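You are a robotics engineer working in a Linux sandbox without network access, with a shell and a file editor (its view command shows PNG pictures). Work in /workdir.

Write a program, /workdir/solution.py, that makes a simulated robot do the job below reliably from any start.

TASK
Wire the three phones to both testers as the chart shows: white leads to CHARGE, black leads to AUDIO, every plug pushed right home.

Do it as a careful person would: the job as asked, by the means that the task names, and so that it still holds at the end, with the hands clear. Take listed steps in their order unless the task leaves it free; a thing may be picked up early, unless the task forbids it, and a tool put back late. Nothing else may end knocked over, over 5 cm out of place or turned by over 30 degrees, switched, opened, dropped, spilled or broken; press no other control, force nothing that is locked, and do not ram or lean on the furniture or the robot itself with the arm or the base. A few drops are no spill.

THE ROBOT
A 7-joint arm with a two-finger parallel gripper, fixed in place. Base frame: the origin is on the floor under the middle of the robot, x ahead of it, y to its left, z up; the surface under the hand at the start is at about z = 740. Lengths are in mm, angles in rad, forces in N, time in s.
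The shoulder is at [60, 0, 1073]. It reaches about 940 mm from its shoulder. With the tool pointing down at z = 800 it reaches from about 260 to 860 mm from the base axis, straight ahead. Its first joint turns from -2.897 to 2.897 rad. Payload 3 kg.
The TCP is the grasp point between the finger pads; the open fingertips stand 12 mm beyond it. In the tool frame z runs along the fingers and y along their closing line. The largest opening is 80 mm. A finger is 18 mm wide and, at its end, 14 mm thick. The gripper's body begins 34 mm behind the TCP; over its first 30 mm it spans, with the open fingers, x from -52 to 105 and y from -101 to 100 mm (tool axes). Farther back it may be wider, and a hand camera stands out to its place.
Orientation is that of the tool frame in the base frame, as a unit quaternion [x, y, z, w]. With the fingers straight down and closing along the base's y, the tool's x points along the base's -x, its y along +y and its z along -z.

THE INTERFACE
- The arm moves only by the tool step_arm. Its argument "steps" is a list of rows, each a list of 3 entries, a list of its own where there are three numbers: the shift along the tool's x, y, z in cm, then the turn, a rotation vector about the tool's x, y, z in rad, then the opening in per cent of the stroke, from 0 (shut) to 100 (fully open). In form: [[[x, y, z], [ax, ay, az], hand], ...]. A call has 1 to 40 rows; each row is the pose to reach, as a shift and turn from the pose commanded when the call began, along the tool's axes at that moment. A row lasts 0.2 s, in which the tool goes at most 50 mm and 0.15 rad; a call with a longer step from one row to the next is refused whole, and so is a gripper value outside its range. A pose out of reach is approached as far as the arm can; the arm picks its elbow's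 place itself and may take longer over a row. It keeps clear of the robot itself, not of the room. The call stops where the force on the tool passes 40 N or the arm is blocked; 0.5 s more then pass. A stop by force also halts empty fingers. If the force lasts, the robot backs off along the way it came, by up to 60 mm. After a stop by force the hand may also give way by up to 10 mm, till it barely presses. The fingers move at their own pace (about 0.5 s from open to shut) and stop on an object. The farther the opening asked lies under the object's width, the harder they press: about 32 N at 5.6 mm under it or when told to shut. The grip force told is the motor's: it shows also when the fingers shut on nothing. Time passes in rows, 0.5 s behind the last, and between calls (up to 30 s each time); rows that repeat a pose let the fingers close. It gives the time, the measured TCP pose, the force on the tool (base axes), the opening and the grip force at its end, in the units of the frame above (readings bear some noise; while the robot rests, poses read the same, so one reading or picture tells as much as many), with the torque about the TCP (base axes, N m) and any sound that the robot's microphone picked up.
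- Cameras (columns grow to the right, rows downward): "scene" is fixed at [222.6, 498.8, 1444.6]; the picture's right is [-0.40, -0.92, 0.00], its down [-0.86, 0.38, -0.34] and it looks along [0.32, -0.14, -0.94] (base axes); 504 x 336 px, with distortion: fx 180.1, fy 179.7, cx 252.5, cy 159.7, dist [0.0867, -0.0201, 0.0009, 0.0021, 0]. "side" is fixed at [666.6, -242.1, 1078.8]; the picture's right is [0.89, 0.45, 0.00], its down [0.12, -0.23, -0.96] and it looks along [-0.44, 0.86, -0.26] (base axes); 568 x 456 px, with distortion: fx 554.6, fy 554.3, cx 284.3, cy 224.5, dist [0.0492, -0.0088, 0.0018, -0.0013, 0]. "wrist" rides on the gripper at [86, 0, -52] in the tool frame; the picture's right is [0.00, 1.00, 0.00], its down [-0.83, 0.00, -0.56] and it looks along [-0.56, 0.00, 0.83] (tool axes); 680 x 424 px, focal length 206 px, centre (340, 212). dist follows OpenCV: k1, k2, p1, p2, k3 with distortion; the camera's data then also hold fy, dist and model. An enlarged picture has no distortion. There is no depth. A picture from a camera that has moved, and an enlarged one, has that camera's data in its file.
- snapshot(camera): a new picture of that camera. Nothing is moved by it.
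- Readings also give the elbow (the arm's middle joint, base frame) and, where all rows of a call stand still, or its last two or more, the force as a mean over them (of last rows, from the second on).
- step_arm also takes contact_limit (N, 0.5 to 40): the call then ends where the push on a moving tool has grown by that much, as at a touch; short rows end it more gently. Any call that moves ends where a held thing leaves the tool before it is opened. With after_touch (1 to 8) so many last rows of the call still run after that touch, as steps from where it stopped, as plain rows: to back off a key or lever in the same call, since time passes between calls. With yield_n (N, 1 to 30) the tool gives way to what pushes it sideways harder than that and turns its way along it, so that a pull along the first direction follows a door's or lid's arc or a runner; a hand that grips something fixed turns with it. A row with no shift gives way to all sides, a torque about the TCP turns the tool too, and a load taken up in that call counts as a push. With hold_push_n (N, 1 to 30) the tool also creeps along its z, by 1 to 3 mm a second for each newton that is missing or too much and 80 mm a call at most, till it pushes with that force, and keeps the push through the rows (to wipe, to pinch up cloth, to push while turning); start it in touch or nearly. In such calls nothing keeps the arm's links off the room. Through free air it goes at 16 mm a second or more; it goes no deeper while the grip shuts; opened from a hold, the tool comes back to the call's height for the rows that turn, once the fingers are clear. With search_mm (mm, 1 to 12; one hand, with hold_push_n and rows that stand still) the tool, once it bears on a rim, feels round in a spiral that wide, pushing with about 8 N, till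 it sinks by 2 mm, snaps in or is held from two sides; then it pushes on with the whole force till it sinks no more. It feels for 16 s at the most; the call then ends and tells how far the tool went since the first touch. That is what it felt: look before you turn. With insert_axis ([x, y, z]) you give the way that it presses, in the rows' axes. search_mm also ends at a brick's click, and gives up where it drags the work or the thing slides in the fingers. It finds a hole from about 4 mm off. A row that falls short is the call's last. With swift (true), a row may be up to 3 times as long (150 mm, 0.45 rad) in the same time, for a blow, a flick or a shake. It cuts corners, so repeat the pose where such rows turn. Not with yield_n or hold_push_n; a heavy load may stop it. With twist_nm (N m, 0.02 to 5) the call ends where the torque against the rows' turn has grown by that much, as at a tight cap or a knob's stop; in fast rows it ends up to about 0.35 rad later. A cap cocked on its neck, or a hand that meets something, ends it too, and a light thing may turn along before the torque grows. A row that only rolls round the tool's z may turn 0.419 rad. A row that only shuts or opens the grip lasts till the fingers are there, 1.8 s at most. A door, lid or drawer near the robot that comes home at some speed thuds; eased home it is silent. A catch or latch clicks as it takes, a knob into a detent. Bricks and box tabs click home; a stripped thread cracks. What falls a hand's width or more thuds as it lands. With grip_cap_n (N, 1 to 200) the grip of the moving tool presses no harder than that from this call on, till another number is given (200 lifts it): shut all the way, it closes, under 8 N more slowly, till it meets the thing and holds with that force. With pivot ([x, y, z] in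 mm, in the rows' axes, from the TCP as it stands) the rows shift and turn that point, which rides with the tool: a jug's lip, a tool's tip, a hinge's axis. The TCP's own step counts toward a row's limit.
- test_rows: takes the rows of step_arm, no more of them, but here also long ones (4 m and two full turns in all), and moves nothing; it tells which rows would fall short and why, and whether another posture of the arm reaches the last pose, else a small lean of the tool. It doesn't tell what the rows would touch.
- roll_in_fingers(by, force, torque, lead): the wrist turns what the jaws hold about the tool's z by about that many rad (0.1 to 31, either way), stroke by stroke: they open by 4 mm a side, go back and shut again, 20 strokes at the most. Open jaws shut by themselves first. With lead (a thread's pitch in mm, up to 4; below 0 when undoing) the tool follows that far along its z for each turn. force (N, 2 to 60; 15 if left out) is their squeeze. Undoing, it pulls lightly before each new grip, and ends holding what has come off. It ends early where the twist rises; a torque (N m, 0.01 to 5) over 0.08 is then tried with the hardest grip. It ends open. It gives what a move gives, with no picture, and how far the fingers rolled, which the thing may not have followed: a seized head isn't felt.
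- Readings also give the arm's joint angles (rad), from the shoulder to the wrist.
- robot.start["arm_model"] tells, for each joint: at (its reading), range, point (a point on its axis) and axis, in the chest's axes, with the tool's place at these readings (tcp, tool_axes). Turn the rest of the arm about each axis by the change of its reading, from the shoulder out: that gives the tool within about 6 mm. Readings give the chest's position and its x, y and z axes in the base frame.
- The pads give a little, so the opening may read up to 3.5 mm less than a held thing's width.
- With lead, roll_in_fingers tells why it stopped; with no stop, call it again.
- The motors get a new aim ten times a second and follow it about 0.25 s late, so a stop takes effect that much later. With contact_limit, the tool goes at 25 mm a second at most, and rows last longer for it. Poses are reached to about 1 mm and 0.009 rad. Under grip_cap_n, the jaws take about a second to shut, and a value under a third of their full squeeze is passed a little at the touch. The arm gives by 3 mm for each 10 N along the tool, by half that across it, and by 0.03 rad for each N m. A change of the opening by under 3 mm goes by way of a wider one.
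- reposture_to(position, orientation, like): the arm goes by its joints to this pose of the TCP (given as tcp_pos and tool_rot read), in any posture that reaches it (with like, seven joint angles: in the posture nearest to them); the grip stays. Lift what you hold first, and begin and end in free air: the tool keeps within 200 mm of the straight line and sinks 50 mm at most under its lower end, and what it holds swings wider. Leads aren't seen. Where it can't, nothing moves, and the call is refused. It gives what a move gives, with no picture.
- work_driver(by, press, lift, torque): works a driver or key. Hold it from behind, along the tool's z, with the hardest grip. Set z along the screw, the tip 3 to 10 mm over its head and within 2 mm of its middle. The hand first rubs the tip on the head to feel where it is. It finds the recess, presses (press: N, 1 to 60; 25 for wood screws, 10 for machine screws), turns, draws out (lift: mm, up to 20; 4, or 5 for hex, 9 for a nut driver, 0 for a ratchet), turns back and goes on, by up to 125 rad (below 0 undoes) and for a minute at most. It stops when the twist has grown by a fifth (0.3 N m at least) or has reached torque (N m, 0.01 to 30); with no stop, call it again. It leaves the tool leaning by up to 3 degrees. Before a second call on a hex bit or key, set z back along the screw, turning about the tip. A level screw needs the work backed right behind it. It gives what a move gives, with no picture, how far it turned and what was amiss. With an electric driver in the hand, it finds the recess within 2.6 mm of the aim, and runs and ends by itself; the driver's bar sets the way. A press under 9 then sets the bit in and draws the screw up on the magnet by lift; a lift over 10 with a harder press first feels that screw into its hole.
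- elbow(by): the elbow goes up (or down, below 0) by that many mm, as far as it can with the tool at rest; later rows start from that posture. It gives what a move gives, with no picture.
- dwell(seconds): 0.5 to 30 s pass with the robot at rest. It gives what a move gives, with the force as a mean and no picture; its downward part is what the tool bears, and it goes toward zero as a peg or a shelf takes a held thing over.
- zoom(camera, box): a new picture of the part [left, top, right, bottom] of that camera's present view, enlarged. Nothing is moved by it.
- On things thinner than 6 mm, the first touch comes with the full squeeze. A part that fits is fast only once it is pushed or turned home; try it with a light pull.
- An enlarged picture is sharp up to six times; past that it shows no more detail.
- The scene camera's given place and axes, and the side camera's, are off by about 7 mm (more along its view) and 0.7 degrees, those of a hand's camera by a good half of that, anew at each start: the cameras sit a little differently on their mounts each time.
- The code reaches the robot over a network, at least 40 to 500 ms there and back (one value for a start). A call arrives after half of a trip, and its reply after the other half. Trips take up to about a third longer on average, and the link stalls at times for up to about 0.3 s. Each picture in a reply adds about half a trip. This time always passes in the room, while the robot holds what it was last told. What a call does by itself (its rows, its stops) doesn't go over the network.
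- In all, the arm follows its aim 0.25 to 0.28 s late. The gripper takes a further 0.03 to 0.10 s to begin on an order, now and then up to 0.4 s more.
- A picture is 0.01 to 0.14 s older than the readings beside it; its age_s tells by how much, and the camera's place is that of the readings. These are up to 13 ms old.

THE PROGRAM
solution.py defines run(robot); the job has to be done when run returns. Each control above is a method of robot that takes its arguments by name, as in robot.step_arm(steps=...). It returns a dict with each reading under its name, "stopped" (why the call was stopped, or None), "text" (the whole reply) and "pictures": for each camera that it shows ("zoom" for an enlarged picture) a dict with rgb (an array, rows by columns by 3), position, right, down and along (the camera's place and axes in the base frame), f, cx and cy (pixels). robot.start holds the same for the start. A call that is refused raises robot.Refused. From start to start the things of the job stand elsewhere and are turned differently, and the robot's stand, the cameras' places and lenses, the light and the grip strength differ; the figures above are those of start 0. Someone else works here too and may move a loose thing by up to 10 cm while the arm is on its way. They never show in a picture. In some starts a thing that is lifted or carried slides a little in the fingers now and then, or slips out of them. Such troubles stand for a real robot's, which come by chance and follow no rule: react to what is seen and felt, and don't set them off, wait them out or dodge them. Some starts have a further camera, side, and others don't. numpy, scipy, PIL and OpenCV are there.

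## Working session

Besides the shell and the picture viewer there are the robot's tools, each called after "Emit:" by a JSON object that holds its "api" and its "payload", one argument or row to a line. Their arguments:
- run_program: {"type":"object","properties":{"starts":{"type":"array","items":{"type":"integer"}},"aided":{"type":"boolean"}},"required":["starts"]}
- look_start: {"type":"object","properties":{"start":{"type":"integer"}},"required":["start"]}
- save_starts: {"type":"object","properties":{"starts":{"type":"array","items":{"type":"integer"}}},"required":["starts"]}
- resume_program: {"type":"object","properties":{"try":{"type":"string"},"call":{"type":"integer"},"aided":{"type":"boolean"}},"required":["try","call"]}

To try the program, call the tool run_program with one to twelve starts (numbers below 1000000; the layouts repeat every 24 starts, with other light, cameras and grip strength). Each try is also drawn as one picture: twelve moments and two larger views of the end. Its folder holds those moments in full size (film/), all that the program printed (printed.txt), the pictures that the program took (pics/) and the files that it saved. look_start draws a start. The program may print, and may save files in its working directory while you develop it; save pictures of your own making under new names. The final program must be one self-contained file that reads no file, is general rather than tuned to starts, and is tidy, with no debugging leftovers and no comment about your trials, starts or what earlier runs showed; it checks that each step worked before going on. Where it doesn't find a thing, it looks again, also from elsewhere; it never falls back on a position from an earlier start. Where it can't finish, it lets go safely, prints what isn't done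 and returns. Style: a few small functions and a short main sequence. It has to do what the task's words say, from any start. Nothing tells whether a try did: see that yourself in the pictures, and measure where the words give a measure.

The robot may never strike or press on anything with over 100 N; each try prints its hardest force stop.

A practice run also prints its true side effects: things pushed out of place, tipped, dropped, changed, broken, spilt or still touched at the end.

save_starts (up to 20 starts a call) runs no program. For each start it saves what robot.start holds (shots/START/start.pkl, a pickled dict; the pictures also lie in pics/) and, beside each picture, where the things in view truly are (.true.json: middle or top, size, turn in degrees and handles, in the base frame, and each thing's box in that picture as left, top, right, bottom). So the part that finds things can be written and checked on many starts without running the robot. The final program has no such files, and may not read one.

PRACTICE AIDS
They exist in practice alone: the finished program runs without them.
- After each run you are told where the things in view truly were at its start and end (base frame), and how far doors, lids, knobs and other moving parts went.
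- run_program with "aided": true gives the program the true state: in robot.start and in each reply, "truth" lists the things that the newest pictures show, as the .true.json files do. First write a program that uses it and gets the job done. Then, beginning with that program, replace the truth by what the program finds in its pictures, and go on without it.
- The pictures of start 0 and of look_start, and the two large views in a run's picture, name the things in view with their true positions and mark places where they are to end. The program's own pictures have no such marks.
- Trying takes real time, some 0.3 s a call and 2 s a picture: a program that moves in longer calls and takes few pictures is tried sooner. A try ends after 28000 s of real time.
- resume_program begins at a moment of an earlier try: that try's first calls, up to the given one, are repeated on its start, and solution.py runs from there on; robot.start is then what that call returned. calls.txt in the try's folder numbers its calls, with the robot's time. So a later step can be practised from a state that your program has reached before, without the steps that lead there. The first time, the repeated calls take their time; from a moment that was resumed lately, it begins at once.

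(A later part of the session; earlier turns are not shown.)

View /workdir/tmp/a.png

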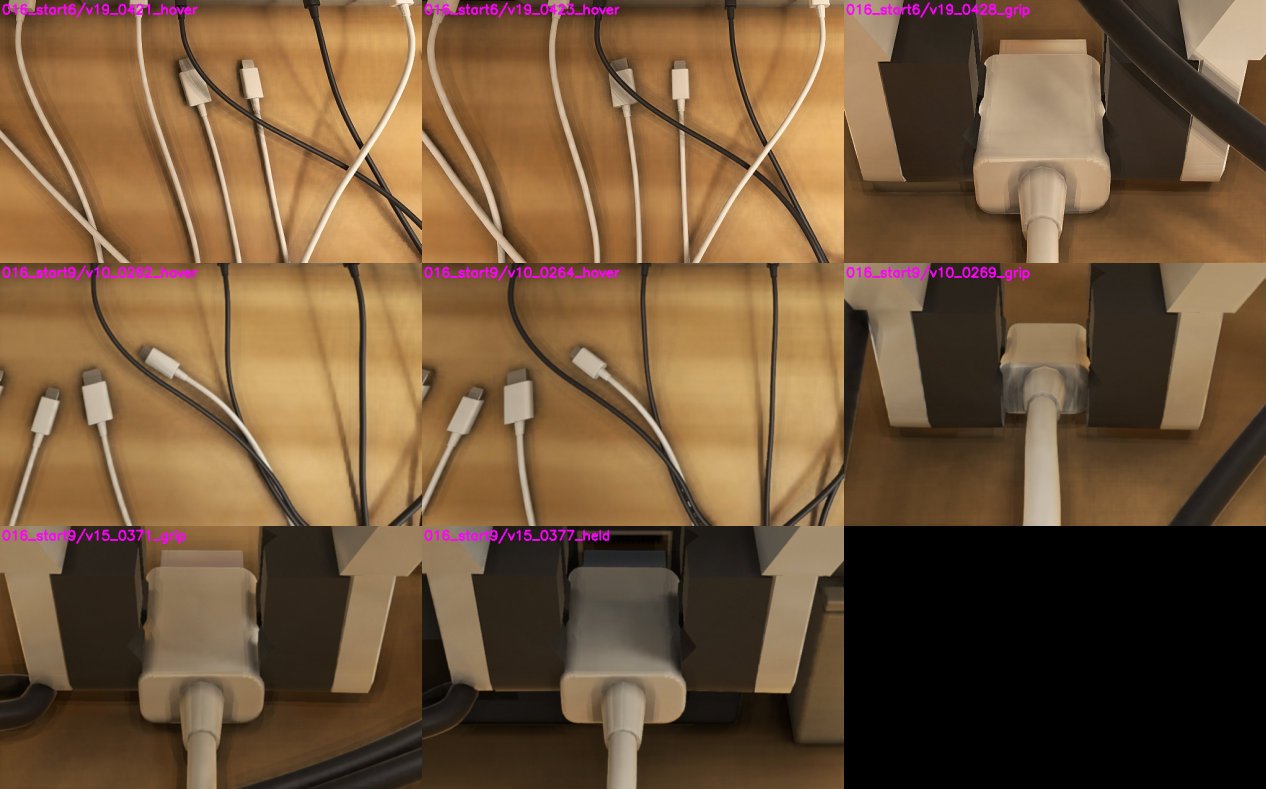

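View /workdir/tmp/b.png

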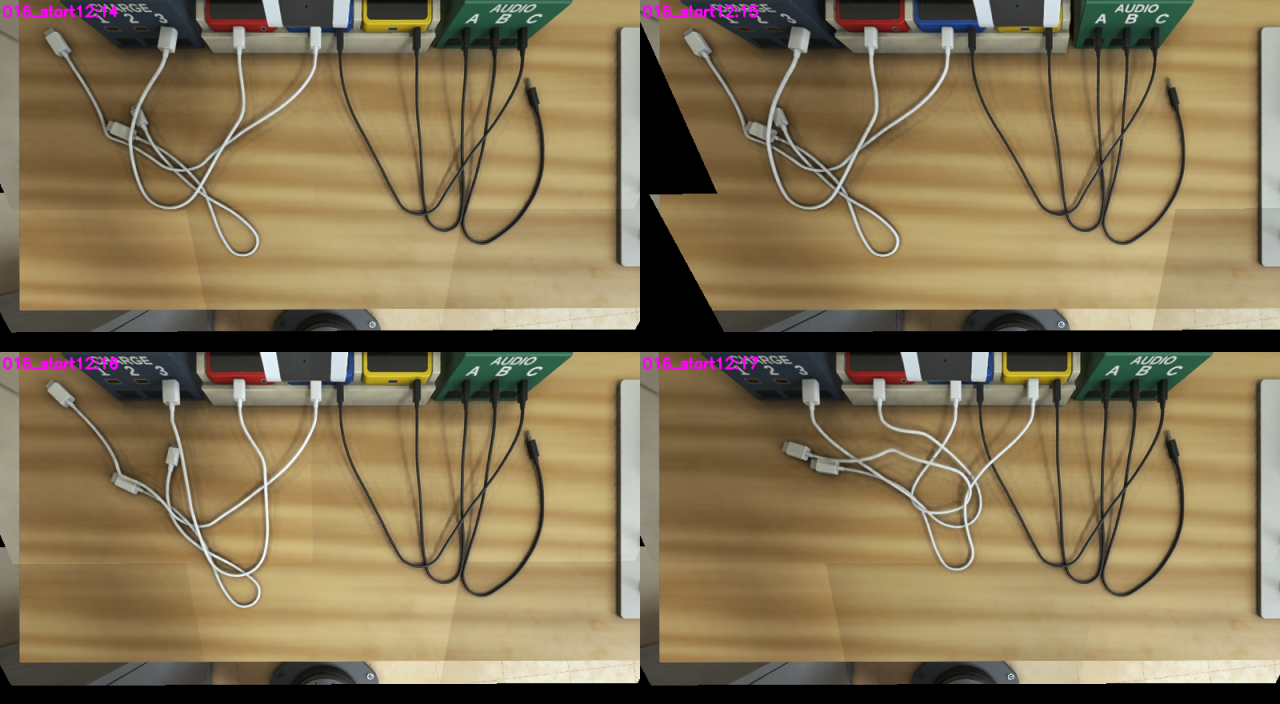

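```bash
cd /workdir && wc -l src/*.py && cat src/00_head.py src/10_hand.py src/20_rig.py
```

```text
   98 src/00_head.py
  163 src/10_hand.py
  190 src/20_rig.py
  221 src/30_leads.py
  151 src/40_plan.py
  206 src/50_work.py
   71 src/60_main.py
   41 src/dev_common.py
   15 src/dev_gather.py
   56 src/dev_log.py
 1212 total
"""Wire three phones to the CHARGE and AUDIO testers as the chart shows.

All work is done in the rig's frame: the origin lies on the bench under the middle of the row of
sockets, x runs into the sockets, y to the left and z up. Lengths are in mm, angles in rad.
"""
import functools
import itertools
from collections import namedtuple
from dataclasses import dataclass

import cv2
import numpy as np
from scipy import ndimage
from scipy.optimize import least_squares
from scipy.spatial.transform import Rotation

X, Y, Z = np.eye(3)
BENCH_HEIGHT, BENCH_FRONT = 740.0, -305.0
MAX_STEPS = 60

# The rig's build.
SOCKET_HEIGHT = 35.0
TESTER_Y, TESTER_PITCH, PHONE_PITCH = 198.0, 32.0, 86.0
CHARGE = [("wide", TESTER_Y + k * TESTER_PITCH) for k in (1, 0, -1)]
AUDIO = [("jack", -TESTER_Y + k * TESTER_PITCH) for k in (1, 0, -1)]
PHONE_USB = [("slim", k * PHONE_PITCH + 3) for k in (1, 0, -1)]
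PHONE_JACK = [("jack", k * PHONE_PITCH - 24) for k in (1, 0, -1)]
SOCKETS = CHARGE + PHONE_USB + PHONE_JACK + AUDIO
SOCKET_RIM = {"wide": (15.0, 7.0), "slim": (11.0, 5.0), "jack": (6.0, 6.0)}
CHART_FOOT, CHART_LEAN, CHART_COLUMN = 154.0, 0.38, 130.5
RIG_BOXES = np.array([[(0, 145, 0), (116, 251, 70)], [(0, -251, 0), (116, -145, 70)],
                      [(-4, -145, 0), (160, 145, 30)], [(0, -145, 0), (160, 145, 45)],
                      [(33, -145, 0), (46, 145, 54)], [(150, -185, 0), (260, 185, 270)]], float)

# The leads' build: a plug's body (length, width, height), its metal tip's length and its colour.
Build = namedtuple("Build", "length width height tip colour")
BUILDS = {"wide": Build(24, 16, 8, 9, "white"), "slim": Build(21, 12, 6, 7, "white"),
          "jack": Build(22, 8, 8, 14, "black")}
BOOT, CABLE_LENGTH, CABLE_WIDTH, TRACE_STEP = 8.0, 430.0, 3.3, 5.0

# The hand's outline in the tool frame, and the room it keeps out of besides the rig.
HAND_BOXES = [((-22, -102, -64), (22, 102, -34)), ((-53, -17, -70), (-20, 17, -38)),
              ((66, -18, -70), (106, 18, -32)), ((-9, -30, -34), (9, 30, 12))]
OFF_LIMITS = np.array([[(50, 430, 0), (400, 900, 400)], [(50, -900, 0), (400, -430, 400)]], float)
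FINGERTIP, FINGER_THICKNESS = 12.5, 14.0
GRIP_BACK, GRIP_PLAY, HOVER, CARRY_HEIGHT = 14.0, 3.5, 12.5, 80.0

# The hand camera in the tool frame, near enough to aim a zoom.
CAMERA_PLACE = np.array([86.0, 0, -52])
CAMERA_AXES = np.array([[0, 1, 0], [-0.827, 0, -0.563], [-0.563, 0, 0.827]]).T
PICTURE, FOCAL = np.array([680, 424]), 206.0


class Trouble(Exception):
    """A step did not work."""


def unit(v):
    return v / max(np.linalg.norm(v), 1e-9)


def ramp(v, low, high):
    return np.clip((v - low) / (high - low), 0, 1)


def wrap(angle):
    return (angle + np.pi) % (2 * np.pi) - np.pi


def turn(axis, angle):
    return Rotation.from_rotvec(np.multiply(axis, angle)).as_matrix()


def tool_axes(heading=0.0, lean=0.0):
    """Fingers down, the camera behind them facing `heading`; `lean` tips the fingers forward."""
    return turn(Z, heading) @ turn(Y, np.pi - lean)


def grid(xs, ys, zs):
    return np.stack(np.meshgrid(xs, ys, zs), -1).reshape(-1, 3).astype(float)


def towards(heading):
    return np.stack([np.cos(heading), np.sin(heading)], -1)


def lifted(point, z):
    return np.array([point[0], point[1], z], float)


def bearing_of(v):
    return np.arctan2(v[1], v[0])


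def mouth(socket):
    return np.array([0, socket[1], SOCKET_HEIGHT])


# ---------------------------------------------------------------- arm and camera

class View:
    """A picture of the hand camera, placed in the hand's working frame."""

    def __init__(self, picture, hand):
        self.picture, self.rgb = picture, picture["rgb"]
        self.f, self.centre = picture["f"], np.array([picture["cx"], picture["cy"]])
        self.place(hand.mount, hand.origin, hand.axes)

    def place(self, mount, origin, axes):
        told = np.array([self.picture[k] for k in ("right", "down", "along")]).T
        self.eye = (self.picture["position"] + told @ mount[:3] - origin) @ axes
        self.axes = axes.T @ told @ Rotation.from_rotvec(mount[3:]).as_matrix()
        return self

    def project(self, points):
        seen = (np.asarray(points) - self.eye) @ self.axes
        return self.centre + self.f * seen[..., :2] / np.maximum(seen[..., 2:], 1e-3)

    def shows(self, points, margin=0):
        pixels = self.project(points)
        return ((pixels >= margin) & (pixels <= PICTURE - 1 - margin)).all(-1)

    def sample(self, points, image=None, border=cv2.BORDER_REPLICATE):
        """The picture's (or image's) values at a 2-D array of points."""
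        pixels = np.clip(self.project(points), -9, 9999).astype(np.float32)
        image = self.rgb if image is None else image
        return cv2.remap(image, pixels, None, cv2.INTER_LINEAR, borderMode=border)


def sheet(origin, across, down, us, vs):
    """Points on a plane, as rows by columns by 3."""
    return origin + np.asarray(us)[None, :, None] * across + np.asarray(vs)[:, None, None] * down


class Hand:
    """Moves the tool to poses in a working frame and takes pictures there."""

    def __init__(self, robot):
        self.robot, self.reading = robot, robot.start
        self.origin, self.axes, self.mount = np.zeros(3), np.eye(3), np.zeros(6)
        self.shoulder = np.add(robot.start["chest position"], robot.start["arm_model"]["point"][0])
        self.opening = self.gap
        self.aim = self.pos, self.rot
        self.outline = np.vstack([grid(*(np.linspace(a, b, 2 + int((b - a) / 20)) for a, b in zip(*box)))
                                  for box in HAND_BOXES])

    def set_frame(self, origin, yaw):
        pos, rot = self.origin + self.axes @ self.aim[0], self.axes @ self.aim[1]
        shoulder = self.origin + self.axes @ self.shoulder
        self.origin, self.axes = np.array(origin, float), turn(Z, yaw)
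        self.aim = (pos - self.origin) @ self.axes, self.axes.T @ rot
        self.shoulder = (shoulder - self.origin) @ self.axes

    @property
    def pos(self):
        return (self.reading["tcp_pos"] - self.origin) @ self.axes

    @property
    def rot(self):
        return self.axes.T @ Rotation.from_quat(self.reading["tool_rot"]).as_matrix()

    @property
    def force(self):
        return np.array(self.reading.get("mean force", self.reading["force"])) @ self.axes

    @property
    def gap(self):
        return self.reading["finger_gap"]

    def reaches(self, pos, rot):
        """Whether the pose leaves the elbow a useful bend."""
        to_wrist = pos - 207 * rot[:, 2] - self.shoulder
        along = to_wrist @ rot[:, 2]
        return np.hypot(np.linalg.norm(to_wrist - along * rot[:, 2]) - 88, along) < 692

    def can(self, pos, rot, seated=()):
        """Whether the pose is in reach, and clear of the rig and of the plugs in the seated sockets."""
        plugs = [[(-30, y - 6, 0), (0, y + 6, SOCKET_HEIGHT + 2)] for _, y in seated]
        points, boxes = (pos + self.outline @ rot.T)[:, None], np.array([*RIG_BOXES, *OFF_LIMITS, *plugs])
        return self.reaches(pos, rot) and not ((points > boxes[:, 0] - 5) & (points < boxes[:, 1] + 5)).all(-1).any()

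    def go(self, *poses, opening=None, step=40.0, rest=0, **options):
        """Go through poses (a position, or a position and axes). False if the arm was stopped."""
        self.opening = self.opening if opening is None else opening
        path = [self.aim]
        for pose in poses or [self.aim]:
            pos, rot = pose if isinstance(pose, tuple) else (pose, path[-1][1])
            start, start_rot = path[-1]
            shift, spin = pos - start, Rotation.from_matrix(start_rot.T @ rot).as_rotvec()
            n = int(np.ceil(max(np.linalg.norm(shift) / step, np.linalg.norm(spin) / 0.13, 1)))
            path += [(start + shift * k / n, start_rot @ turn(spin, k / n)) for k in range(1, n + 1)]
        path = path[1:] + path[-1:] * rest
        return all(self.run_rows(path[i:i + 20], options) for i in range(0, len(path), 20))

    def run_rows(self, path, options):
        start, start_rot = self.aim
        rows = [[((pos - start) @ start_rot / 10).tolist(),
                 Rotation.from_matrix(start_rot.T @ rot).as_rotvec().tolist(),
                 float(np.clip(self.opening / 0.8, 0, 100))] for pos, rot in path]
        self.reading = self.robot.step_arm(steps=rows, **options)
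        self.aim = path[-1]
        if self.reading["stopped"] or np.linalg.norm(self.aim[0] - self.pos) > 10:
            way = unit(path[-1][0] - start)
            on_line = start + way * ((self.pos - start) @ way)
            straight = np.linalg.norm(on_line - self.pos) < 3 and np.allclose(start_rot, path[-1][1], atol=0.01)
            self.aim = (on_line, start_rot) if straight else (self.pos, self.rot)
            return False
        return True

    def move(self, *poses, **options):
        """Like go, through free air, where a stop is a fault."""
        if not self.go(*poses, **options):
            raise Trouble(f"the arm fell short ({self.reading['stopped']})")

    def settle(self, within=0.7):
        """Take out most of what is left of the arm's error."""
        pos, rot = self.aim
        for share in (0.85, 0.6, 0.5):
            if np.linalg.norm(pos - self.pos) < within and np.allclose(rot, self.rot, atol=0.012):
                break
            self.aim = pos + share * (self.pos - pos), self.rot
            self.move((pos, rot), rest=2)

    def rise(self, height):
        if self.aim[0][2] < height:
            self.go(lifted(self.aim[0], height))

    def travel(self, pos, rot, opening):
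        """Go to a pose high in the air, by the joints if the straight way fails or twists the arm."""
        self.rise(100)
        arrived = self.go((pos, rot), opening=opening, rest=2)
        if opening == 0 and self.gap > 1.2:
            self.go(opening=60, rest=5)
        joints = self.reading["joint angles"]
        if arrived and max(abs(joints[2]), abs(joints[4])) < 1.3:
            return
        self.rise(200)
        place, axes = self.origin + self.axes @ pos, self.axes @ rot
        bearing = bearing_of(place)
        like = [bearing, 0.2, 0, 2.2, 0, 0.8, wrap(bearing - np.arctan2(-axes[0, 1], axes[1, 1]))]
        try:
            self.reading = self.robot.reposture_to(position=place.tolist(), like=[float(a) for a in like],
                                                   orientation=Rotation.from_matrix(axes).as_quat().tolist())
        except self.robot.Refused:
            pass
        self.aim = self.pos, self.rot
        self.move((pos, rot), rest=2)

    def look(self, target=None, zoom=1.0, box=None):
        """A picture, enlarged round a point or to a box."""
        if target is not None:
            seen = ((target - self.pos) @ self.rot - CAMERA_PLACE) @ CAMERA_AXES
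            half = PICTURE / 2 / zoom
            middle = np.clip(PICTURE / 2 + FOCAL * seen[:2] / seen[2], half, PICTURE - half)
            box = [*(middle - half), *(middle + half)]
        if box is None:
            return View(self.robot.snapshot(camera="wrist")["pictures"]["wrist"], self)
        reply = self.robot.zoom(camera="wrist", box=[int(round(v)) for v in box])
        return View(reply["pictures"]["zoom"], self)


# ---------------------------------------------------------------- the rig and its chart

def colours(rgb):
    r, g, b = cv2.split(cv2.GaussianBlur(rgb, (0, 0), 0.8).astype(np.float32) + 6)
    return {"green": ramp(g / np.maximum(r, b), 1.05, 1.25),
            "navy": ramp(b / r, 0.7, 0.85) * ramp(g / b, 1.25, 1.1) * ramp(g, 140, 100),
            "phone": ramp(r / g, 2.0, 2.6) * ramp(b / g, 0.6, 0.8) + ramp(b / r, 1.3, 1.7)
                     + ramp(g / b, 2.4, 3.2) * ramp(g / r, 0.68, 0.76),
            "wood": ramp(r / b, 1.5, 1.9) * ramp(r / g, 2.0, 1.8) * ramp(r / g, 1.1, 1.2)}


def match_rig(view, xs, ys, yaws, z):
    """(score, origin, yaw) of the rig's pose whose coloured parts fit the view best."""
    maps = colours(view.rgb)
    tester = np.vstack([grid([4, 33, 70, 112], [-48, 48], [70]), grid([75, 112], [0], [70]),
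                        grid([0], [-48, 48], [6, 45]), grid([0], [0], [26])])
    phone = np.vstack([grid([0], [-25, -12, 14], [38]), grid([86, 104], [-18, 18], [43])])
    marks = [("green", tester - TESTER_Y * Y, 0.35), ("navy", tester + TESTER_Y * Y, 0.2),
             ("phone", np.vstack([phone + k * PHONE_PITCH * Y for k in (-1, 0, 1)]), 0.35),
             ("wood", grid([-15], np.arange(-240, 241, 60), [0]), 0.1)]
    origins, found = grid(xs, ys, [z]), []
    for yaw in yaws:
        score = np.prod([(0.02 + view.sample(origins[:, None] + points @ turn(Z, yaw).T, maps[name],
                                             cv2.BORDER_CONSTANT).mean(1)) ** weight
                         for name, points, weight in marks], axis=0)
        found.append((score.max(), origins[score.argmax()], yaw))
    return max(found, key=lambda f: f[0])


def locate_rig(view, z):
    wide = np.arange(-480, 481, 12)
    facing = bearing_of(view.axes[:, 2])
    x, y, _ = view.eye + turn(Z, facing) @ (330 * X)
    _, (x, y, _), yaw = match_rig(view, x + wide, y + wide, facing + np.radians(np.arange(-70, 71, 5)), z)
    near = np.arange(-21, 22, 3)
    return match_rig(view, x + near, y + near, yaw + np.radians(np.arange(-5, 5.1, 0.5)), z)


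def swing_to(hand, bearing, radius, height):
    """Go on an arc round the robot, facing outward."""
    now = bearing_of(hand.pos - hand.shoulder)
    arc = [np.array([hand.shoulder[0] + radius * np.cos(a), hand.shoulder[1] + radius * np.sin(a), height])
           for a in np.linspace(now, bearing, 2 + int(abs(bearing - now) / 0.3))]
    hand.go(*arc[:-1], (arc[-1], tool_axes(bearing)), opening=80, rest=2)


def find_rig(hand):
    """Set the hand's frame on the rig, roughly: look from before it until the estimate settles."""
    first = bearing_of(hand.pos - hand.shoulder)
    for bearing in (0.6 * first, 0.0, 0.8, -0.8, 1.5, -1.5):
        swing_to(hand, bearing, 420, BENCH_HEIGHT + 320)
        score, origin, yaw = locate_rig(hand.look(), BENCH_HEIGHT)
        for _ in range(4):
            if score < 0.25:
                break
            hand.set_frame(origin, yaw)
            hand.go((np.array([-130.0, 0, 260]), tool_axes(0, 0.15)), rest=2)
            score, shift, more = locate_rig(hand.look(), 0)
            origin, yaw = hand.origin + hand.axes @ shift, yaw + more
            if score > 0.5 and np.linalg.norm(shift) < 25 and abs(more) < 0.08:
                hand.set_frame(origin, yaw)
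                return
        hand.set_frame(np.zeros(3), 0)
    raise Trouble("the rig was not found")


def peak(scores, row, col):
    """The place of a maximum, to a fraction of a cell."""
    def offset(a, b, c):
        return 0.5 * (a - c) / min(a - 2 * b + c, -1e-9)
    if not (0 < row < scores.shape[0] - 1 and 0 < col < scores.shape[1] - 1):
        return np.array([row, col], float)
    return np.array([row + offset(*scores[row - 1:row + 2, col]), col + offset(*scores[row, col - 1:col + 2])])


def spot_sockets(view, reach, cell=0.2):
    """[(socket, pixel)] of the pale socket rims, sought up to `reach` from where they should be."""
    def span(half):
        return np.arange(-int(half / cell), int(half / cell) + 1) * cell
    pale, scores = view.rgb.min(2).astype(np.float32), {}
    for socket in SOCKETS:
        if view.shows(mouth(socket), 25):
            w, h = np.divide(SOCKET_RIM[socket[0]], 2)
            u, v = np.meshgrid(span(w + 1.2), span(h + 1.2))
            out = np.hypot(u, v) - w if socket[0] == "jack" else np.maximum(abs(u) - w, abs(v) - h)
            rim = np.exp(-((out + 0.3) / 0.45) ** 2).astype(np.float32)
            face = view.sample(sheet(mouth(socket), Y, Z, span(u.max() + reach + cell / 2),
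                                     span(v.max() + reach + cell / 2)), pale)
            scores[socket] = cv2.matchTemplate(face, rim, cv2.TM_CCOEFF_NORMED)
    if not scores:
        return []
    together = sum(ndimage.maximum_filter(s, 7).clip(0) ** 2 for s in scores.values())
    row, col = np.unravel_index(ndimage.gaussian_filter(together, 2).argmax(), together.shape)
    rows, cols = np.indices(together.shape)
    found = []
    for socket, score in scores.items():
        best = np.unravel_index(np.where(np.hypot(rows - row, cols - col) < 9, score, -1).argmax(), score.shape)
        if score[best] > 0.55:
            dz, dy = (peak(score, *best) - score.shape[0] // 2) * cell
            found.append((socket, view.project(mouth(socket) + dy * Y + dz * Z)))
    return found


def fit_rig(hand, views, reach):
    """Fit the rig's pose and the camera's mount to the sockets in the views; the errors in mm."""
    spots = [spot_sockets(view, reach) for view in views]
    origin, yaw = hand.origin, bearing_of(hand.axes[:, 0])

    def errors(p):
        out = []
        for view, found in zip(views, spots):
            view.place(p[4:], origin + p[:3], turn(Z, yaw + p[3]))
            out += [(view.project(mouth(s)) - pixel) * np.linalg.norm(mouth(s) - view.eye) / view.f
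                    for s, pixel in found]
        return np.concatenate(out + [p[4:7] * 0.02, p[7:] * 8])

    fit = least_squares(errors, np.r_[np.zeros(4), hand.mount], loss="cauchy", f_scale=reach / 10,
                        x_scale=[1, 1, 1, 0.005, 1, 1, 1, 0.005, 0.005, 0.005])
    hand.mount = fit.x[4:]
    hand.set_frame(origin + fit.x[:3], yaw + fit.x[3])
    return np.linalg.norm(errors(fit.x)[:-6].reshape(-1, 2), axis=1)


def calibrate(hand):
    """Find the rig exactly, and the camera's true mount with it; gives the views taken."""
    views = []
    for extra in (0, 15, 30):
        for y, heading, lean, back, up in ((198, 0, 0.3, 70, 50), (190, 0.6, 0.1, 75, 55), (50, -0.5, -0.1, 65, 70),
                                           (-50, 0.55, -0.15, 65, 70), (-190, -0.55, 0, 75, 55), (-198, 0, 0.25, 70, 50)):
            target = np.array([0, y, SOCKET_HEIGHT])
            pos = target + turn(Z, heading) @ [-back - extra, 0, up + extra]
            hand.go((pos, tool_axes(heading, lean)), opening=80, rest=3)
            views.append(hand.look(target, 3))
        for reach in (14, 4, 2):
            errors = fit_rig(hand, views, reach)
        if (errors < 0.4).sum() >= max(15, 0.75 * len(errors)):
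            return views
    raise Trouble("the sockets could not be measured")


def glyph(view, points):
    """The pale character in the middle of a patch, cut out and brought to one size."""
    patch = view.sample(points, view.rgb.min(2))
    _, ink = cv2.threshold(patch, 0, 1, cv2.THRESH_BINARY | cv2.THRESH_OTSU)
    count, labels, stats, middles = cv2.connectedComponentsWithStats(ink)
    off_middle = np.linalg.norm(middles - np.divide(ink.shape[::-1], 2), axis=1) / ink.shape[0]
    k = max(range(1, count), key=lambda i: stats[i, 4] * (off_middle[i] < 0.25), default=0)
    left, top, w, h, _ = stats[k]
    cut = cv2.resize((labels == k)[top:top + h, left:left + w].astype(np.float32), (24, 32))
    cut = cv2.GaussianBlur(cut, (0, 0), 1.2).ravel()
    return unit(cut - cut.mean())


def best_order(scores):
    """For each row of a square table its column, and how clearly that beats the next best order."""
    ranked = sorted((sum(scores[i][j] for i, j in enumerate(order)), order)
                    for order in itertools.permutations(range(len(scores))))
    return ranked[-1][1], ranked[-1][0] - ranked[-2][0]


def read_chart(hand, views):
    """The six links, each a pair (tester socket, phone socket)."""
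    def label(socket):
        at = mouth(socket) + 14.5 * Z
        view = max((v for v in views if v.shows(at, 45)), key=lambda v: unit(at - v.eye)[0])
        return glyph(view, sheet(at, -Y, -Z, np.arange(-10, 10, 0.2), np.arange(-8, 8, 0.2)))

    up = turn(Y, CHART_LEAN) @ Z
    board = sheet(CHART_FOOT * X, -Y, up, np.arange(-70, 71), np.arange(260, 50, -1))
    for back, height in ((160, 230), (190, 210), (130, 260)):
        hand.travel(np.array([-back, 0.0, height]), tool_axes(0, 0.25), 80)
        view = hand.look(np.array([130, 0, 95]), 2.4)
        r, g, b = cv2.split(view.rgb.astype(np.float32))
        tints = [(r - g).clip(0), (b - r).clip(0), (g - b).clip(0)]
        cells = [cv2.blur(view.sample(board, tint), (96, 36)) for tint in tints]
        rows = [board[np.unravel_index(cell.argmax(), cell.shape)] for cell in cells]
        phones, sure = best_order([[view.sample(sheet([0, y, 38], Y, Z, [-32, -18, -12, 12, 22], [-2, 0, 2]), tint).mean() / 50
                                    for _, y in PHONE_USB] for tint in tints])
        links = []
        for side, tester, phone in ((1, CHARGE, PHONE_USB), (-1, AUDIO, PHONE_JACK)):
            printed = [glyph(view, sheet(row + side * CHART_COLUMN * Y, -Y, -up, np.arange(-20, 20, 0.4),
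                                         np.arange(-17, 17, 0.4))) for row in rows]
            order, margin = best_order(np.array(printed) @ np.array([label(s) for s in tester]).T)
            links += [(tester[i], phone[j]) for i, j in zip(order, phones)]
            sure = min(sure, margin)
        if sure > 0.2 and np.diff(sorted(row[2] for row in rows)).min() > 25:
            return links
    raise Trouble("the chart could not be read")
```

```bash
cd /workdir && cat src/30_leads.py src/40_plan.py
```

```text
# ---------------------------------------------------------------- plugs and cables

@dataclass(eq=False)
class Plug:
    """A loose plug: the middle of its body's front, where it points, and how well it was seen."""
    kind: str
    front: np.ndarray
    heading: float
    score: float = 0.0

    def behind(self, distance):
        return self.front - distance * towards(self.heading)

    @property
    def grip(self):
        return self.behind(GRIP_BACK)

    @property
    def root(self):
        return self.behind(BUILDS[self.kind].length + BOOT)

    def moved(self, other):
        """How far this pose is from another's, in mm."""
        return np.linalg.norm(self.front - other.front) + 30 * abs(wrap(self.heading - other.heading))


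class TopView:
    """Maps of how white and how black things stand out from the bench, on a level plane."""

    def __init__(self, low, high, cell, z=4.0):
        self.low, self.cell, self.z = np.array(low, float), cell, z
        self.size = tuple(int(n) for n in (high - self.low) / cell)
        self.maps = {name: np.zeros(self.size[::-1], np.float32) for name in ("white", "black", "seen")}
        self.maps["eye"] = np.zeros((*self.size[::-1], 3), np.float32)

    def flatten(self, view):
        """The view laid on the plane, and where that shows the bench rather than the rig."""
        corners = np.float32([(0, 0), (1, 0), (1, 1), (0, 1)]) * 50
        seen = np.float32([*view.eye[:2] + 100 * view.axes[:2, 2] - self.low]) / self.cell + corners
        pixels = view.project(np.c_[self.low + seen * self.cell, [self.z] * 4])
        warp = cv2.getPerspectiveTransform(np.float32(pixels), np.float32(seen))
        shown = cv2.warpPerspective(np.ones(view.rgb.shape[:2], np.uint8), warp, self.size, flags=cv2.INTER_NEAREST)
        for low, high in RIG_BOXES + [[-1.5], [1.5]]:
            box = grid(*zip(low, high))
            box[:, 2] = box[:, 2].clip(self.z, view.eye[2] - 30)
            hidden = view.eye + (box - view.eye) * (view.eye[2] - self.z) / (view.eye[2] - box[:, 2:])
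            cv2.fillConvexPoly(shown, cv2.convexHull(np.int32((hidden[:, :2] - self.low) / self.cell)), 0)
        return cv2.warpPerspective(view.rgb, warp, self.size, borderMode=cv2.BORDER_REPLICATE), shown > 0

    def add(self, view, replace=False):
        """Fill in what this view shows; what earlier ones showed stays, unless it is to be replaced."""
        rgb, shown = self.flatten(view)
        skip = round(3 / self.cell)
        nearest = ndimage.distance_transform_edt(~shown[::skip, ::skip], return_distances=False, return_indices=True)
        mirrored = [np.clip(2 * n - i, 0, len(i.swapaxes(0, k)) - 1) for k, (n, i) in enumerate(zip(nearest, np.indices(nearest.shape[1:])))]
        ground = cv2.resize(cv2.medianBlur(rgb[::skip, ::skip][tuple(mirrored)], 21), self.size)
        new = shown & (replace | (self.maps["seen"] == 0))
        r, _, b = ((rgb[new] + 4.0) / (ground[new] + 4.0)).T
        self.maps["white"][new] = ramp(b, 1.1, 1.6) * ramp(b / r, 1.1, 1.35)
        self.maps["black"][new] = ramp(r / np.sqrt(b / r), 0.54, 0.3)
        self.maps["seen"][new], self.maps["eye"][new] = 1, view.eye
        return self.derive()

    def derive(self):
        """From the colour maps: where the bench is taken, and where a cable of each colour may run."""
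        self.maps["taken"] = np.float32(np.maximum(self.maps["white"], self.maps["black"]) > 0.6)
        for colour, other, full in (("white", "black", 0.65), ("black", "white", 0.55)):
            cable = ramp(cv2.GaussianBlur(self.maps[colour], (0, 0), 1.3 / self.cell), 0, full)
            unknown = np.maximum(1 - self.maps["seen"], cv2.dilate(self.maps[other], None))
            self.maps[colour + " way"] = np.maximum(3 * cable, 2.3 * unknown)
        return self

    def at(self, name, points):
        """The values of a map at an array of points."""
        image, cells = self.maps[name], ((points - self.low) / self.cell).astype(np.float32)
        flat = cells.reshape(-1, 2)
        flat = np.resize(flat, (len(flat) // 1000 + 1, 1000, 2))
        values = cv2.remap(image, flat, None, cv2.INTER_LINEAR).reshape(-1, *image.shape[2:])
        return values[:cells.size // 2].reshape(*cells.shape[:-1], *image.shape[2:])


def stereo(views, middle, z):
    """From two views side by side: a map of what lies at height z, and of what hangs in the "air" over it."""
    tops = [TopView(middle - 120, middle + 120, 0.5, z).add(view) for view in views]
    left, right = (top.maps for top in tops)
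    disc = cv2.getStructuringElement(cv2.MORPH_ELLIPSE, (5, 5))
    filled = [np.max([m["white"], m["black"], 1 - m["seen"]], axis=0) for m in (left, right)]
    lying = np.minimum(*(cv2.dilate(f, disc) for f in filled))
    hanging = [m["taken"] * (cv2.dilate(lying * m["seen"], disc) < 0.5) for m in (left, right)]
    near = tops[0]

    def layer(view, image, height):
        scale = (view.eye[2] - z) / (view.eye[2] - height)
        warp = np.c_[scale * np.eye(2), (1 - scale) * (view.eye[:2] - near.low) / near.cell]
        return cv2.warpAffine(image, warp, near.size, flags=cv2.WARP_INVERSE_MAP)

    near.maps = {name: np.minimum(np.minimum(*filled), np.maximum(left[name], right[name])) for name in ("white", "black")}
    near.maps["seen"] = np.maximum(left["seen"], right["seen"])
    near.maps["eye"] = np.full_like(left["eye"], (views[0].eye + views[1].eye) / 2)
    near.maps["air"] = np.max([np.minimum(*map(layer, views, hanging, [height] * 2))
                               for height in np.arange(z + 8, 55, 2)], axis=0)
    near.derive().maps["taken"] = np.float32(lying * np.maximum(left["taken"], right["taken"]) > 0.6)
    return near


def plug_scores(top, kind, fronts, headings, margin):
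    """How well a plug's outline fits at each pose: filled `margin` inside it, empty that far outside."""
    build = BUILDS[kind]
    ahead, left = towards(headings), towards(headings + np.pi / 2)
    eye = top.at("eye", fronts[:1])[0]
    bulge = 0.3 * build.height * (fronts - eye[:2]) / max(eye[2] - top.z, 100)
    grow_u, grow_v = abs((bulge * ahead).sum(1))[:, None], abs((bulge * left).sum(1))[:, None]

    def mean(us, vs, du=0, dv=0):
        u, v = (a.ravel() for a in np.meshgrid(us, vs))
        u, v = u + du * grow_u, v + dv * np.sign(v) * grow_v
        return top.at(build.colour, fronts[:, None] + u[..., None] * ahead[:, None] + v[..., None] * left[:, None]).mean(1)

    half, back = build.width / 2, -build.length
    along, across = np.linspace(back + 3, -3, 6), [-half + 1.5, half - 1.5]
    body = mean(along, [-half + margin, 0, half - margin], 0, 1)
    sides = mean(along, [-half - margin, half + margin], 0, 1)
    nose = mean([-margin], across + [0], 1) - mean([margin, 3.5], across, 1)
    shoulders = [-max(half - 1.5, 4.2), max(half - 1.5, 4.2)]
    tail = mean([back + margin], across, -1) - mean([back - margin, back - 5], shoulders, -1, 1)
    stub = mean(back - np.array([2, 6, 10, 14, 18]), [0])
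    beyond = mean(build.tip + np.array([2, 5, 8]), [-1.5, 1.5], 1)
    return np.sqrt(stub) * body * (0.45 * (body - sides) + 0.3 * nose + 0.25 * tail - 0.2 * beyond).clip(0)


def fit_plug(top, plug, shifts, turns, margin):
    """The best pose on a grid of shifts and turns about the plug's middle."""
    poses = grid(shifts, shifts, turns)
    half, headings = BUILDS[plug.kind].length / 2, plug.heading + poses[:, 2]
    fronts = plug.behind(half) + poses[:, :2] + half * towards(headings)
    scores = plug_scores(top, plug.kind, fronts, headings, margin)
    best = scores.argmax()
    return Plug(plug.kind, fronts[best], wrap(headings[best]), scores[best])


def cable_marks(top, colour, points, headings):
    """How much the map looks like a thin cable running that way."""
    side = 5 * towards(headings + np.pi / 2)
    beside = top.at(colour, points + side) + top.at(colour, points - side)
    return top.at(colour, points) - 0.5 * beside


def trace(top, colour, start, heading, length, beam=600):
    """Smooth ways along a cable: for each step their (points, headings, costs, parents)."""
    changes = np.array([0, 0.012, -0.012, 0.035, -0.035, 0.08, -0.08, 0.2, -0.2])
    offsets = grid([-1.5, 0, 1.5], [0], [-0.12, -0.06, 0, 0.06, 0.12])
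    points = start + offsets[:, :1] * towards(heading + np.pi / 2)
    headings, costs, bends = heading + offsets[:, 2], np.zeros(15), np.zeros(15)
    steps = [(points, headings, costs, np.zeros(15, int))]
    for _ in range(int(length / TRACE_STEP)):
        parent, change = (a.ravel() for a in np.meshgrid(np.arange(len(points)), changes))
        jolt = change / (0.012 + 0.25 * abs(bends[parent]))
        bends = (bends[parent] + change).clip(-0.6, 0.6)
        points = points[parent] + TRACE_STEP * towards(headings[parent] + bends / 2)
        headings = headings[parent] + bends
        costs = costs[parent] + 3 - top.at(colour + " way", points) + np.log1p(jolt ** 2 / 4) + 2 * bends ** 2
        keep = costs.argsort()
        keep = keep[costs[keep] < costs[keep[0]] + 45]
        cells = np.round(np.c_[points, headings / 0.04, bends / 0.04][keep]) @ [1e9, 1e6, 1e3, 1]
        keep = keep[np.sort(np.unique(cells, return_index=True)[1])]
        areas = np.round(np.c_[points / 6, headings / 0.4][keep]) @ [1e6, 1e3, 1]
        by_area = np.argsort(areas, kind="stable")
        rank = np.arange(len(keep)) - np.searchsorted(areas[by_area], areas[by_area])
        keep = keep[np.sort(by_area[rank < 20])[:beam]]
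        points, headings, costs, bends = points[keep], headings[keep], costs[keep], bends[keep]
        steps.append((points, headings, costs, parent[keep]))
    return steps


def cable_of(top, plug, length):
    """Points along the first stretch of a plug's cable, and its headings there toward the plug."""
    way, index = [], 0
    for points, _, _, parents in trace(top, BUILDS[plug.kind].colour, plug.root, plug.heading + np.pi, length, 100)[::-1]:
        way.insert(0, points[index])
        index = parents[index]
    return np.array(way), bearing_of(-np.gradient(way, axis=0).T)


def find_plugs(top, colour):
    """Plugs of a colour that have a cable behind them, the best first."""
    mass = cv2.GaussianBlur(top.maps[colour], (0, 0), 3.5 / top.cell)
    found = []
    for cell in np.argwhere((mass == ndimage.maximum_filter(mass, 7)) & (mass > 0.5)):
        for kind in (k for k, build in BUILDS.items() if build.colour == colour):
            plug = Plug(kind, top.low + cell[::-1] * top.cell + [BUILDS[kind].length / 2, 0], 0.0)
            plug = fit_plug(top, plug, np.arange(-6, 7, 2), np.arange(-np.pi, np.pi, 0.15), 1.8)
            found.append(fit_plug(top, plug, np.arange(-3, 3.1, 0.75), np.arange(-0.12, 0.13, 0.04), 1.6))
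    plugs = []
    for plug in sorted(found, key=lambda p: -p.score):
        if plug.score > 0.3 and all(np.linalg.norm(plug.behind(11) - p.behind(11)) > 12 for p in plugs):
            plug.score *= ramp(cable_marks(top, colour, *cable_of(top, plug, 100)).mean(), 0.1, 0.6)
            plugs.append(plug)
    return sorted(plugs, key=lambda p: -p.score)


def join_costs(top, plug, ends):
    """For each end (its root and heading on the map), how poorly a cable leads there from the plug."""
    steps = trace(top, BUILDS[plug.kind].colour, plug.root, plug.heading + np.pi, CABLE_LENGTH + 70)
    return [min((costs + (np.linalg.norm(points - root, axis=1) - 3).clip(0) / 2 + 5 * abs(wrap(headings - heading))).min()
                + ((n * TRACE_STEP - CABLE_LENGTH) / 25) ** 2
                for n, (points, headings, costs, _) in enumerate(steps) if n * TRACE_STEP > CABLE_LENGTH - 90)
            for root, heading in ends]


def patch(points, heading, us, vs):
    """For each point a grid round it, `us` along the heading and `vs` across."""
    u, v = (a.reshape(-1, 1) for a in np.meshgrid(us, vs))
    return np.asarray(points)[..., None, :] + u * towards(heading) + v * towards(heading + np.pi / 2)


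def clutter(top, point, heading, width):
    """The area of things (mm²) where the fingers come down beside something that wide."""
    across = width / 2 + np.arange(2.5, GRIP_PLAY + FINGER_THICKNESS + 1)
    return top.at("taken", patch(point, heading, np.arange(-10, 11), np.r_[across, -across])).sum()


# ---------------------------------------------------------------- which plug goes where

def camera_pose(eye, lean):
    rot = tool_axes(0, lean)
    return np.array(eye, float) - rot @ CAMERA_PLACE, rot


def look_down(hand, point, height, zoom, sides=(0,)):
    """Pictures of a point from as nearly above it as the arm can get, `sides` to its left."""
    for lean, slope in ((-0.25, 0), (0, 0.28), (0.15, 0.45), (0.3, 0.7), (0.3, 1.1)):
        poses = [camera_pose(point + [-slope * height, side, height], lean) for side in sides]
        if all(hand.can(*pose) for pose in poses):
            break
    views = []
    for pose in poses:
        hand.travel(*pose, opening=0)
        views.append(hand.look(point, zoom))
    return views


def loose_plugs(top, seated, doubts):
    """The likeliest plugs for the empty sockets, the colours that fall short, and whether there are more."""
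    found = [next((checked for seen, checked in doubts if seen.kind == plug.kind and seen.moved(plug) < 8), plug)
             for colour in ("white", "black") for plug in find_plugs(top, colour)]
    plugs, short, more = [], set(), False
    for kind, build in BUILDS.items():
        due = sum(s[0] == kind and s not in seated for s in SOCKETS)
        likely = sorted((p for p in found if p.kind == kind and p.score > 0.45), key=lambda p: -p.score)
        plugs += likely[:due]
        short |= {build.colour} if len(likely) < due else set()
        more |= any(p.score > 0.7 for p in likely[due:])
    return plugs, short, more


def survey(hand, seated, doubts, y):
    """A map of the bench seen from above `y`, and beside the testers too if plugs are missing."""
    top = TopView((-400, -430), (150, 430), 1.0)
    hand.travel(*camera_pose((-200, y, 305), -0.27), opening=0)
    for box in ((60, 140, 350, 321), (330, 140, 620, 321), (215, 0, 465, 156), (0, 0, 250, 156), (430, 0, 680, 156)):
        top.add(hand.look(box=box))
    plugs, short, more = loose_plugs(top, seated, doubts)
    for side in (1, -1) if "white" in short else (-1, 1):
        if short:
            hand.travel(*camera_pose((-200, side * 270, 280), 0.2), opening=0)
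            top.add(hand.look(np.array([10, side * 290, 0]), 3), replace=True)
            plugs, short, more = loose_plugs(top, seated, doubts)
    return top, plugs, more


def pairings(ends):
    """All ways to pair the ends off, also leaving some over."""
    if len(ends) < 2:
        yield []
        return
    yield from pairings(ends[1:])
    for k in range(1, len(ends)):
        yield from ([(ends[0], ends[k])] + rest for rest in pairings(ends[1:k] + ends[k + 1:]))


def kind_of(end):
    return end.kind if isinstance(end, Plug) else end[0]


def memory_cost(pair, known):
    """How far the two ends are from having been one lead at the last look."""
    def change(now, before):
        if isinstance(now, Plug) and isinstance(before, Plug) and now.kind == before.kind:
            return min(now.moved(before) / 4, 16)
        return 0 if now == before else 20
    return min((change(pair[0], a) + change(pair[1], b) for lead in known for a, b in (lead, lead[::-1])), default=20)


def fold_cost(a, b):
    """How unlike two plugs lie to those of a folded lead: side by side, the same way round."""
    if not isinstance(b, Plug):
        return 10
    apart, ahead = b.front - a.front, unit(towards(a.heading) + towards(b.heading))
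    return min((abs(np.linalg.norm(apart) - 42) + abs(apart @ ahead)) / 5 + 10 * abs(wrap(a.heading - b.heading)), 16)


def pair_up(top, plugs, sockets, known):
    """The leads, each a loose plug and its other end: a loose plug, or the socket that it is in."""
    def on_map(end):
        if isinstance(end, Plug):
            return end.root, end.heading
        root, eye = mouth(end) - (BUILDS[end[0]].length + BOOT) * X, top.at("eye", np.array([[-100.0, 0]]))[0]
        return (eye + (root - eye) * (eye[2] - top.z) / (eye[2] - root[2]))[:2], 0.0

    leads = []
    for colour, kinds in (("white", {"wide", "slim"}), ("black", {"jack"})):
        ends = [end for end in plugs + sockets if kind_of(end) in kinds]
        costs = {}
        for k, a in enumerate(ends):
            mates = [b for b in ends[k + 1:] if {kind_of(a), kind_of(b)} == kinds]
            if mates and isinstance(a, Plug):
                for b, cost in zip(mates, join_costs(top, a, [on_map(b) for b in mates])):
                    costs[a, b] = min(0.6 * cost, 22) + min(memory_cost((a, b), known), 20) + fold_cost(a, b) - 52
        leads += min(pairings(ends), key=lambda pairs: sum(costs.get(pair, np.inf) for pair in pairs))
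    return leads


def covers(way, plug):
    """How much a cable along these points would hinder a grip on the plug."""
    return ramp(np.linalg.norm(way - plug.grip, axis=1).min(), 40, 18)


def plugged_way(first, second):
    """Roughly where a lead will lie between two sockets."""
    t = np.linspace(0, 1, 50)[:, None]
    depth = 4 / 3 * np.sqrt(max(CABLE_LENGTH ** 2 - 1.3 * (first[1] - second[1]) ** 2, 0)) / 2
    return np.c_[-32 - 3 * depth * t * (1 - t), first[1] + (second[1] - first[1]) * t * t * (3 - 2 * t)]


def first_move(top, lead, link, misses):
    """(cost, plug, socket): the better way to begin a link with a lead that lies loose."""
    moves = []
    for (a, b), (first, second) in itertools.product((lead, lead[::-1]), (link, link[::-1])):
        if a.kind == first[0]:
            sweep = np.linspace((-70, first[1]), (a.behind(230) + b.behind(230)) / 2, 30)
            cost = (covers(sweep, b) + (abs(a.front[1] - first[1]) + abs(b.front[1] - second[1])) / 400
                    + 0.5 * ramp(clutter(top, a.grip, a.heading, BUILDS[a.kind].width + 4), 10, 40)
                    + sum(0.3 for miss in misses if np.linalg.norm(miss.pos[:2] - a.grip) < 20))
            moves.append((cost, a, first))
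    return min(moves, key=lambda move: move[0], default=(np.inf, None, None))


def next_move(top, leads, links, seated, misses):
    """The plug to take next and its socket: a begun link first, else so that cables cover few loose plugs."""
    for plug, end in leads:
        if not isinstance(end, Plug):
            return plug, next(s for link in links if end in link for s in link if s != end)
    links = [link for link in links if not seated.intersection(link)]
    moves = {(lead, link): first_move(top, lead, link, misses) for lead in leads for link in links}
    moves = {key: move for key, move in moves.items() if move[1]}
    hinder = {(link, lead): sum(covers(plugged_way(*link), plug) for plug in lead) for lead in leads for link in links}
    buried = {lead: sum(ramp(clutter(top, p.grip, p.heading, BUILDS[p.kind].width + 4), 10, 40) for p in lead)
              for lead in leads}

    @functools.cache
    def best(leads, links):
        options = [(move[0] + sum(hinder[link, other] for other in leads - {lead}) + 0.3 * buried[lead] * len(leads)
                    + best(leads - {lead}, links - {link})[0], move[1:])
                   for (lead, link), move in moves.items() if lead in leads and link in links]
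        return min(options, key=lambda option: option[0], default=(0, None))

    move = best(frozenset(leads), frozenset(links))[1]
    if move is None:
        raise Trouble("no lead was found for the open links")
    return move
```

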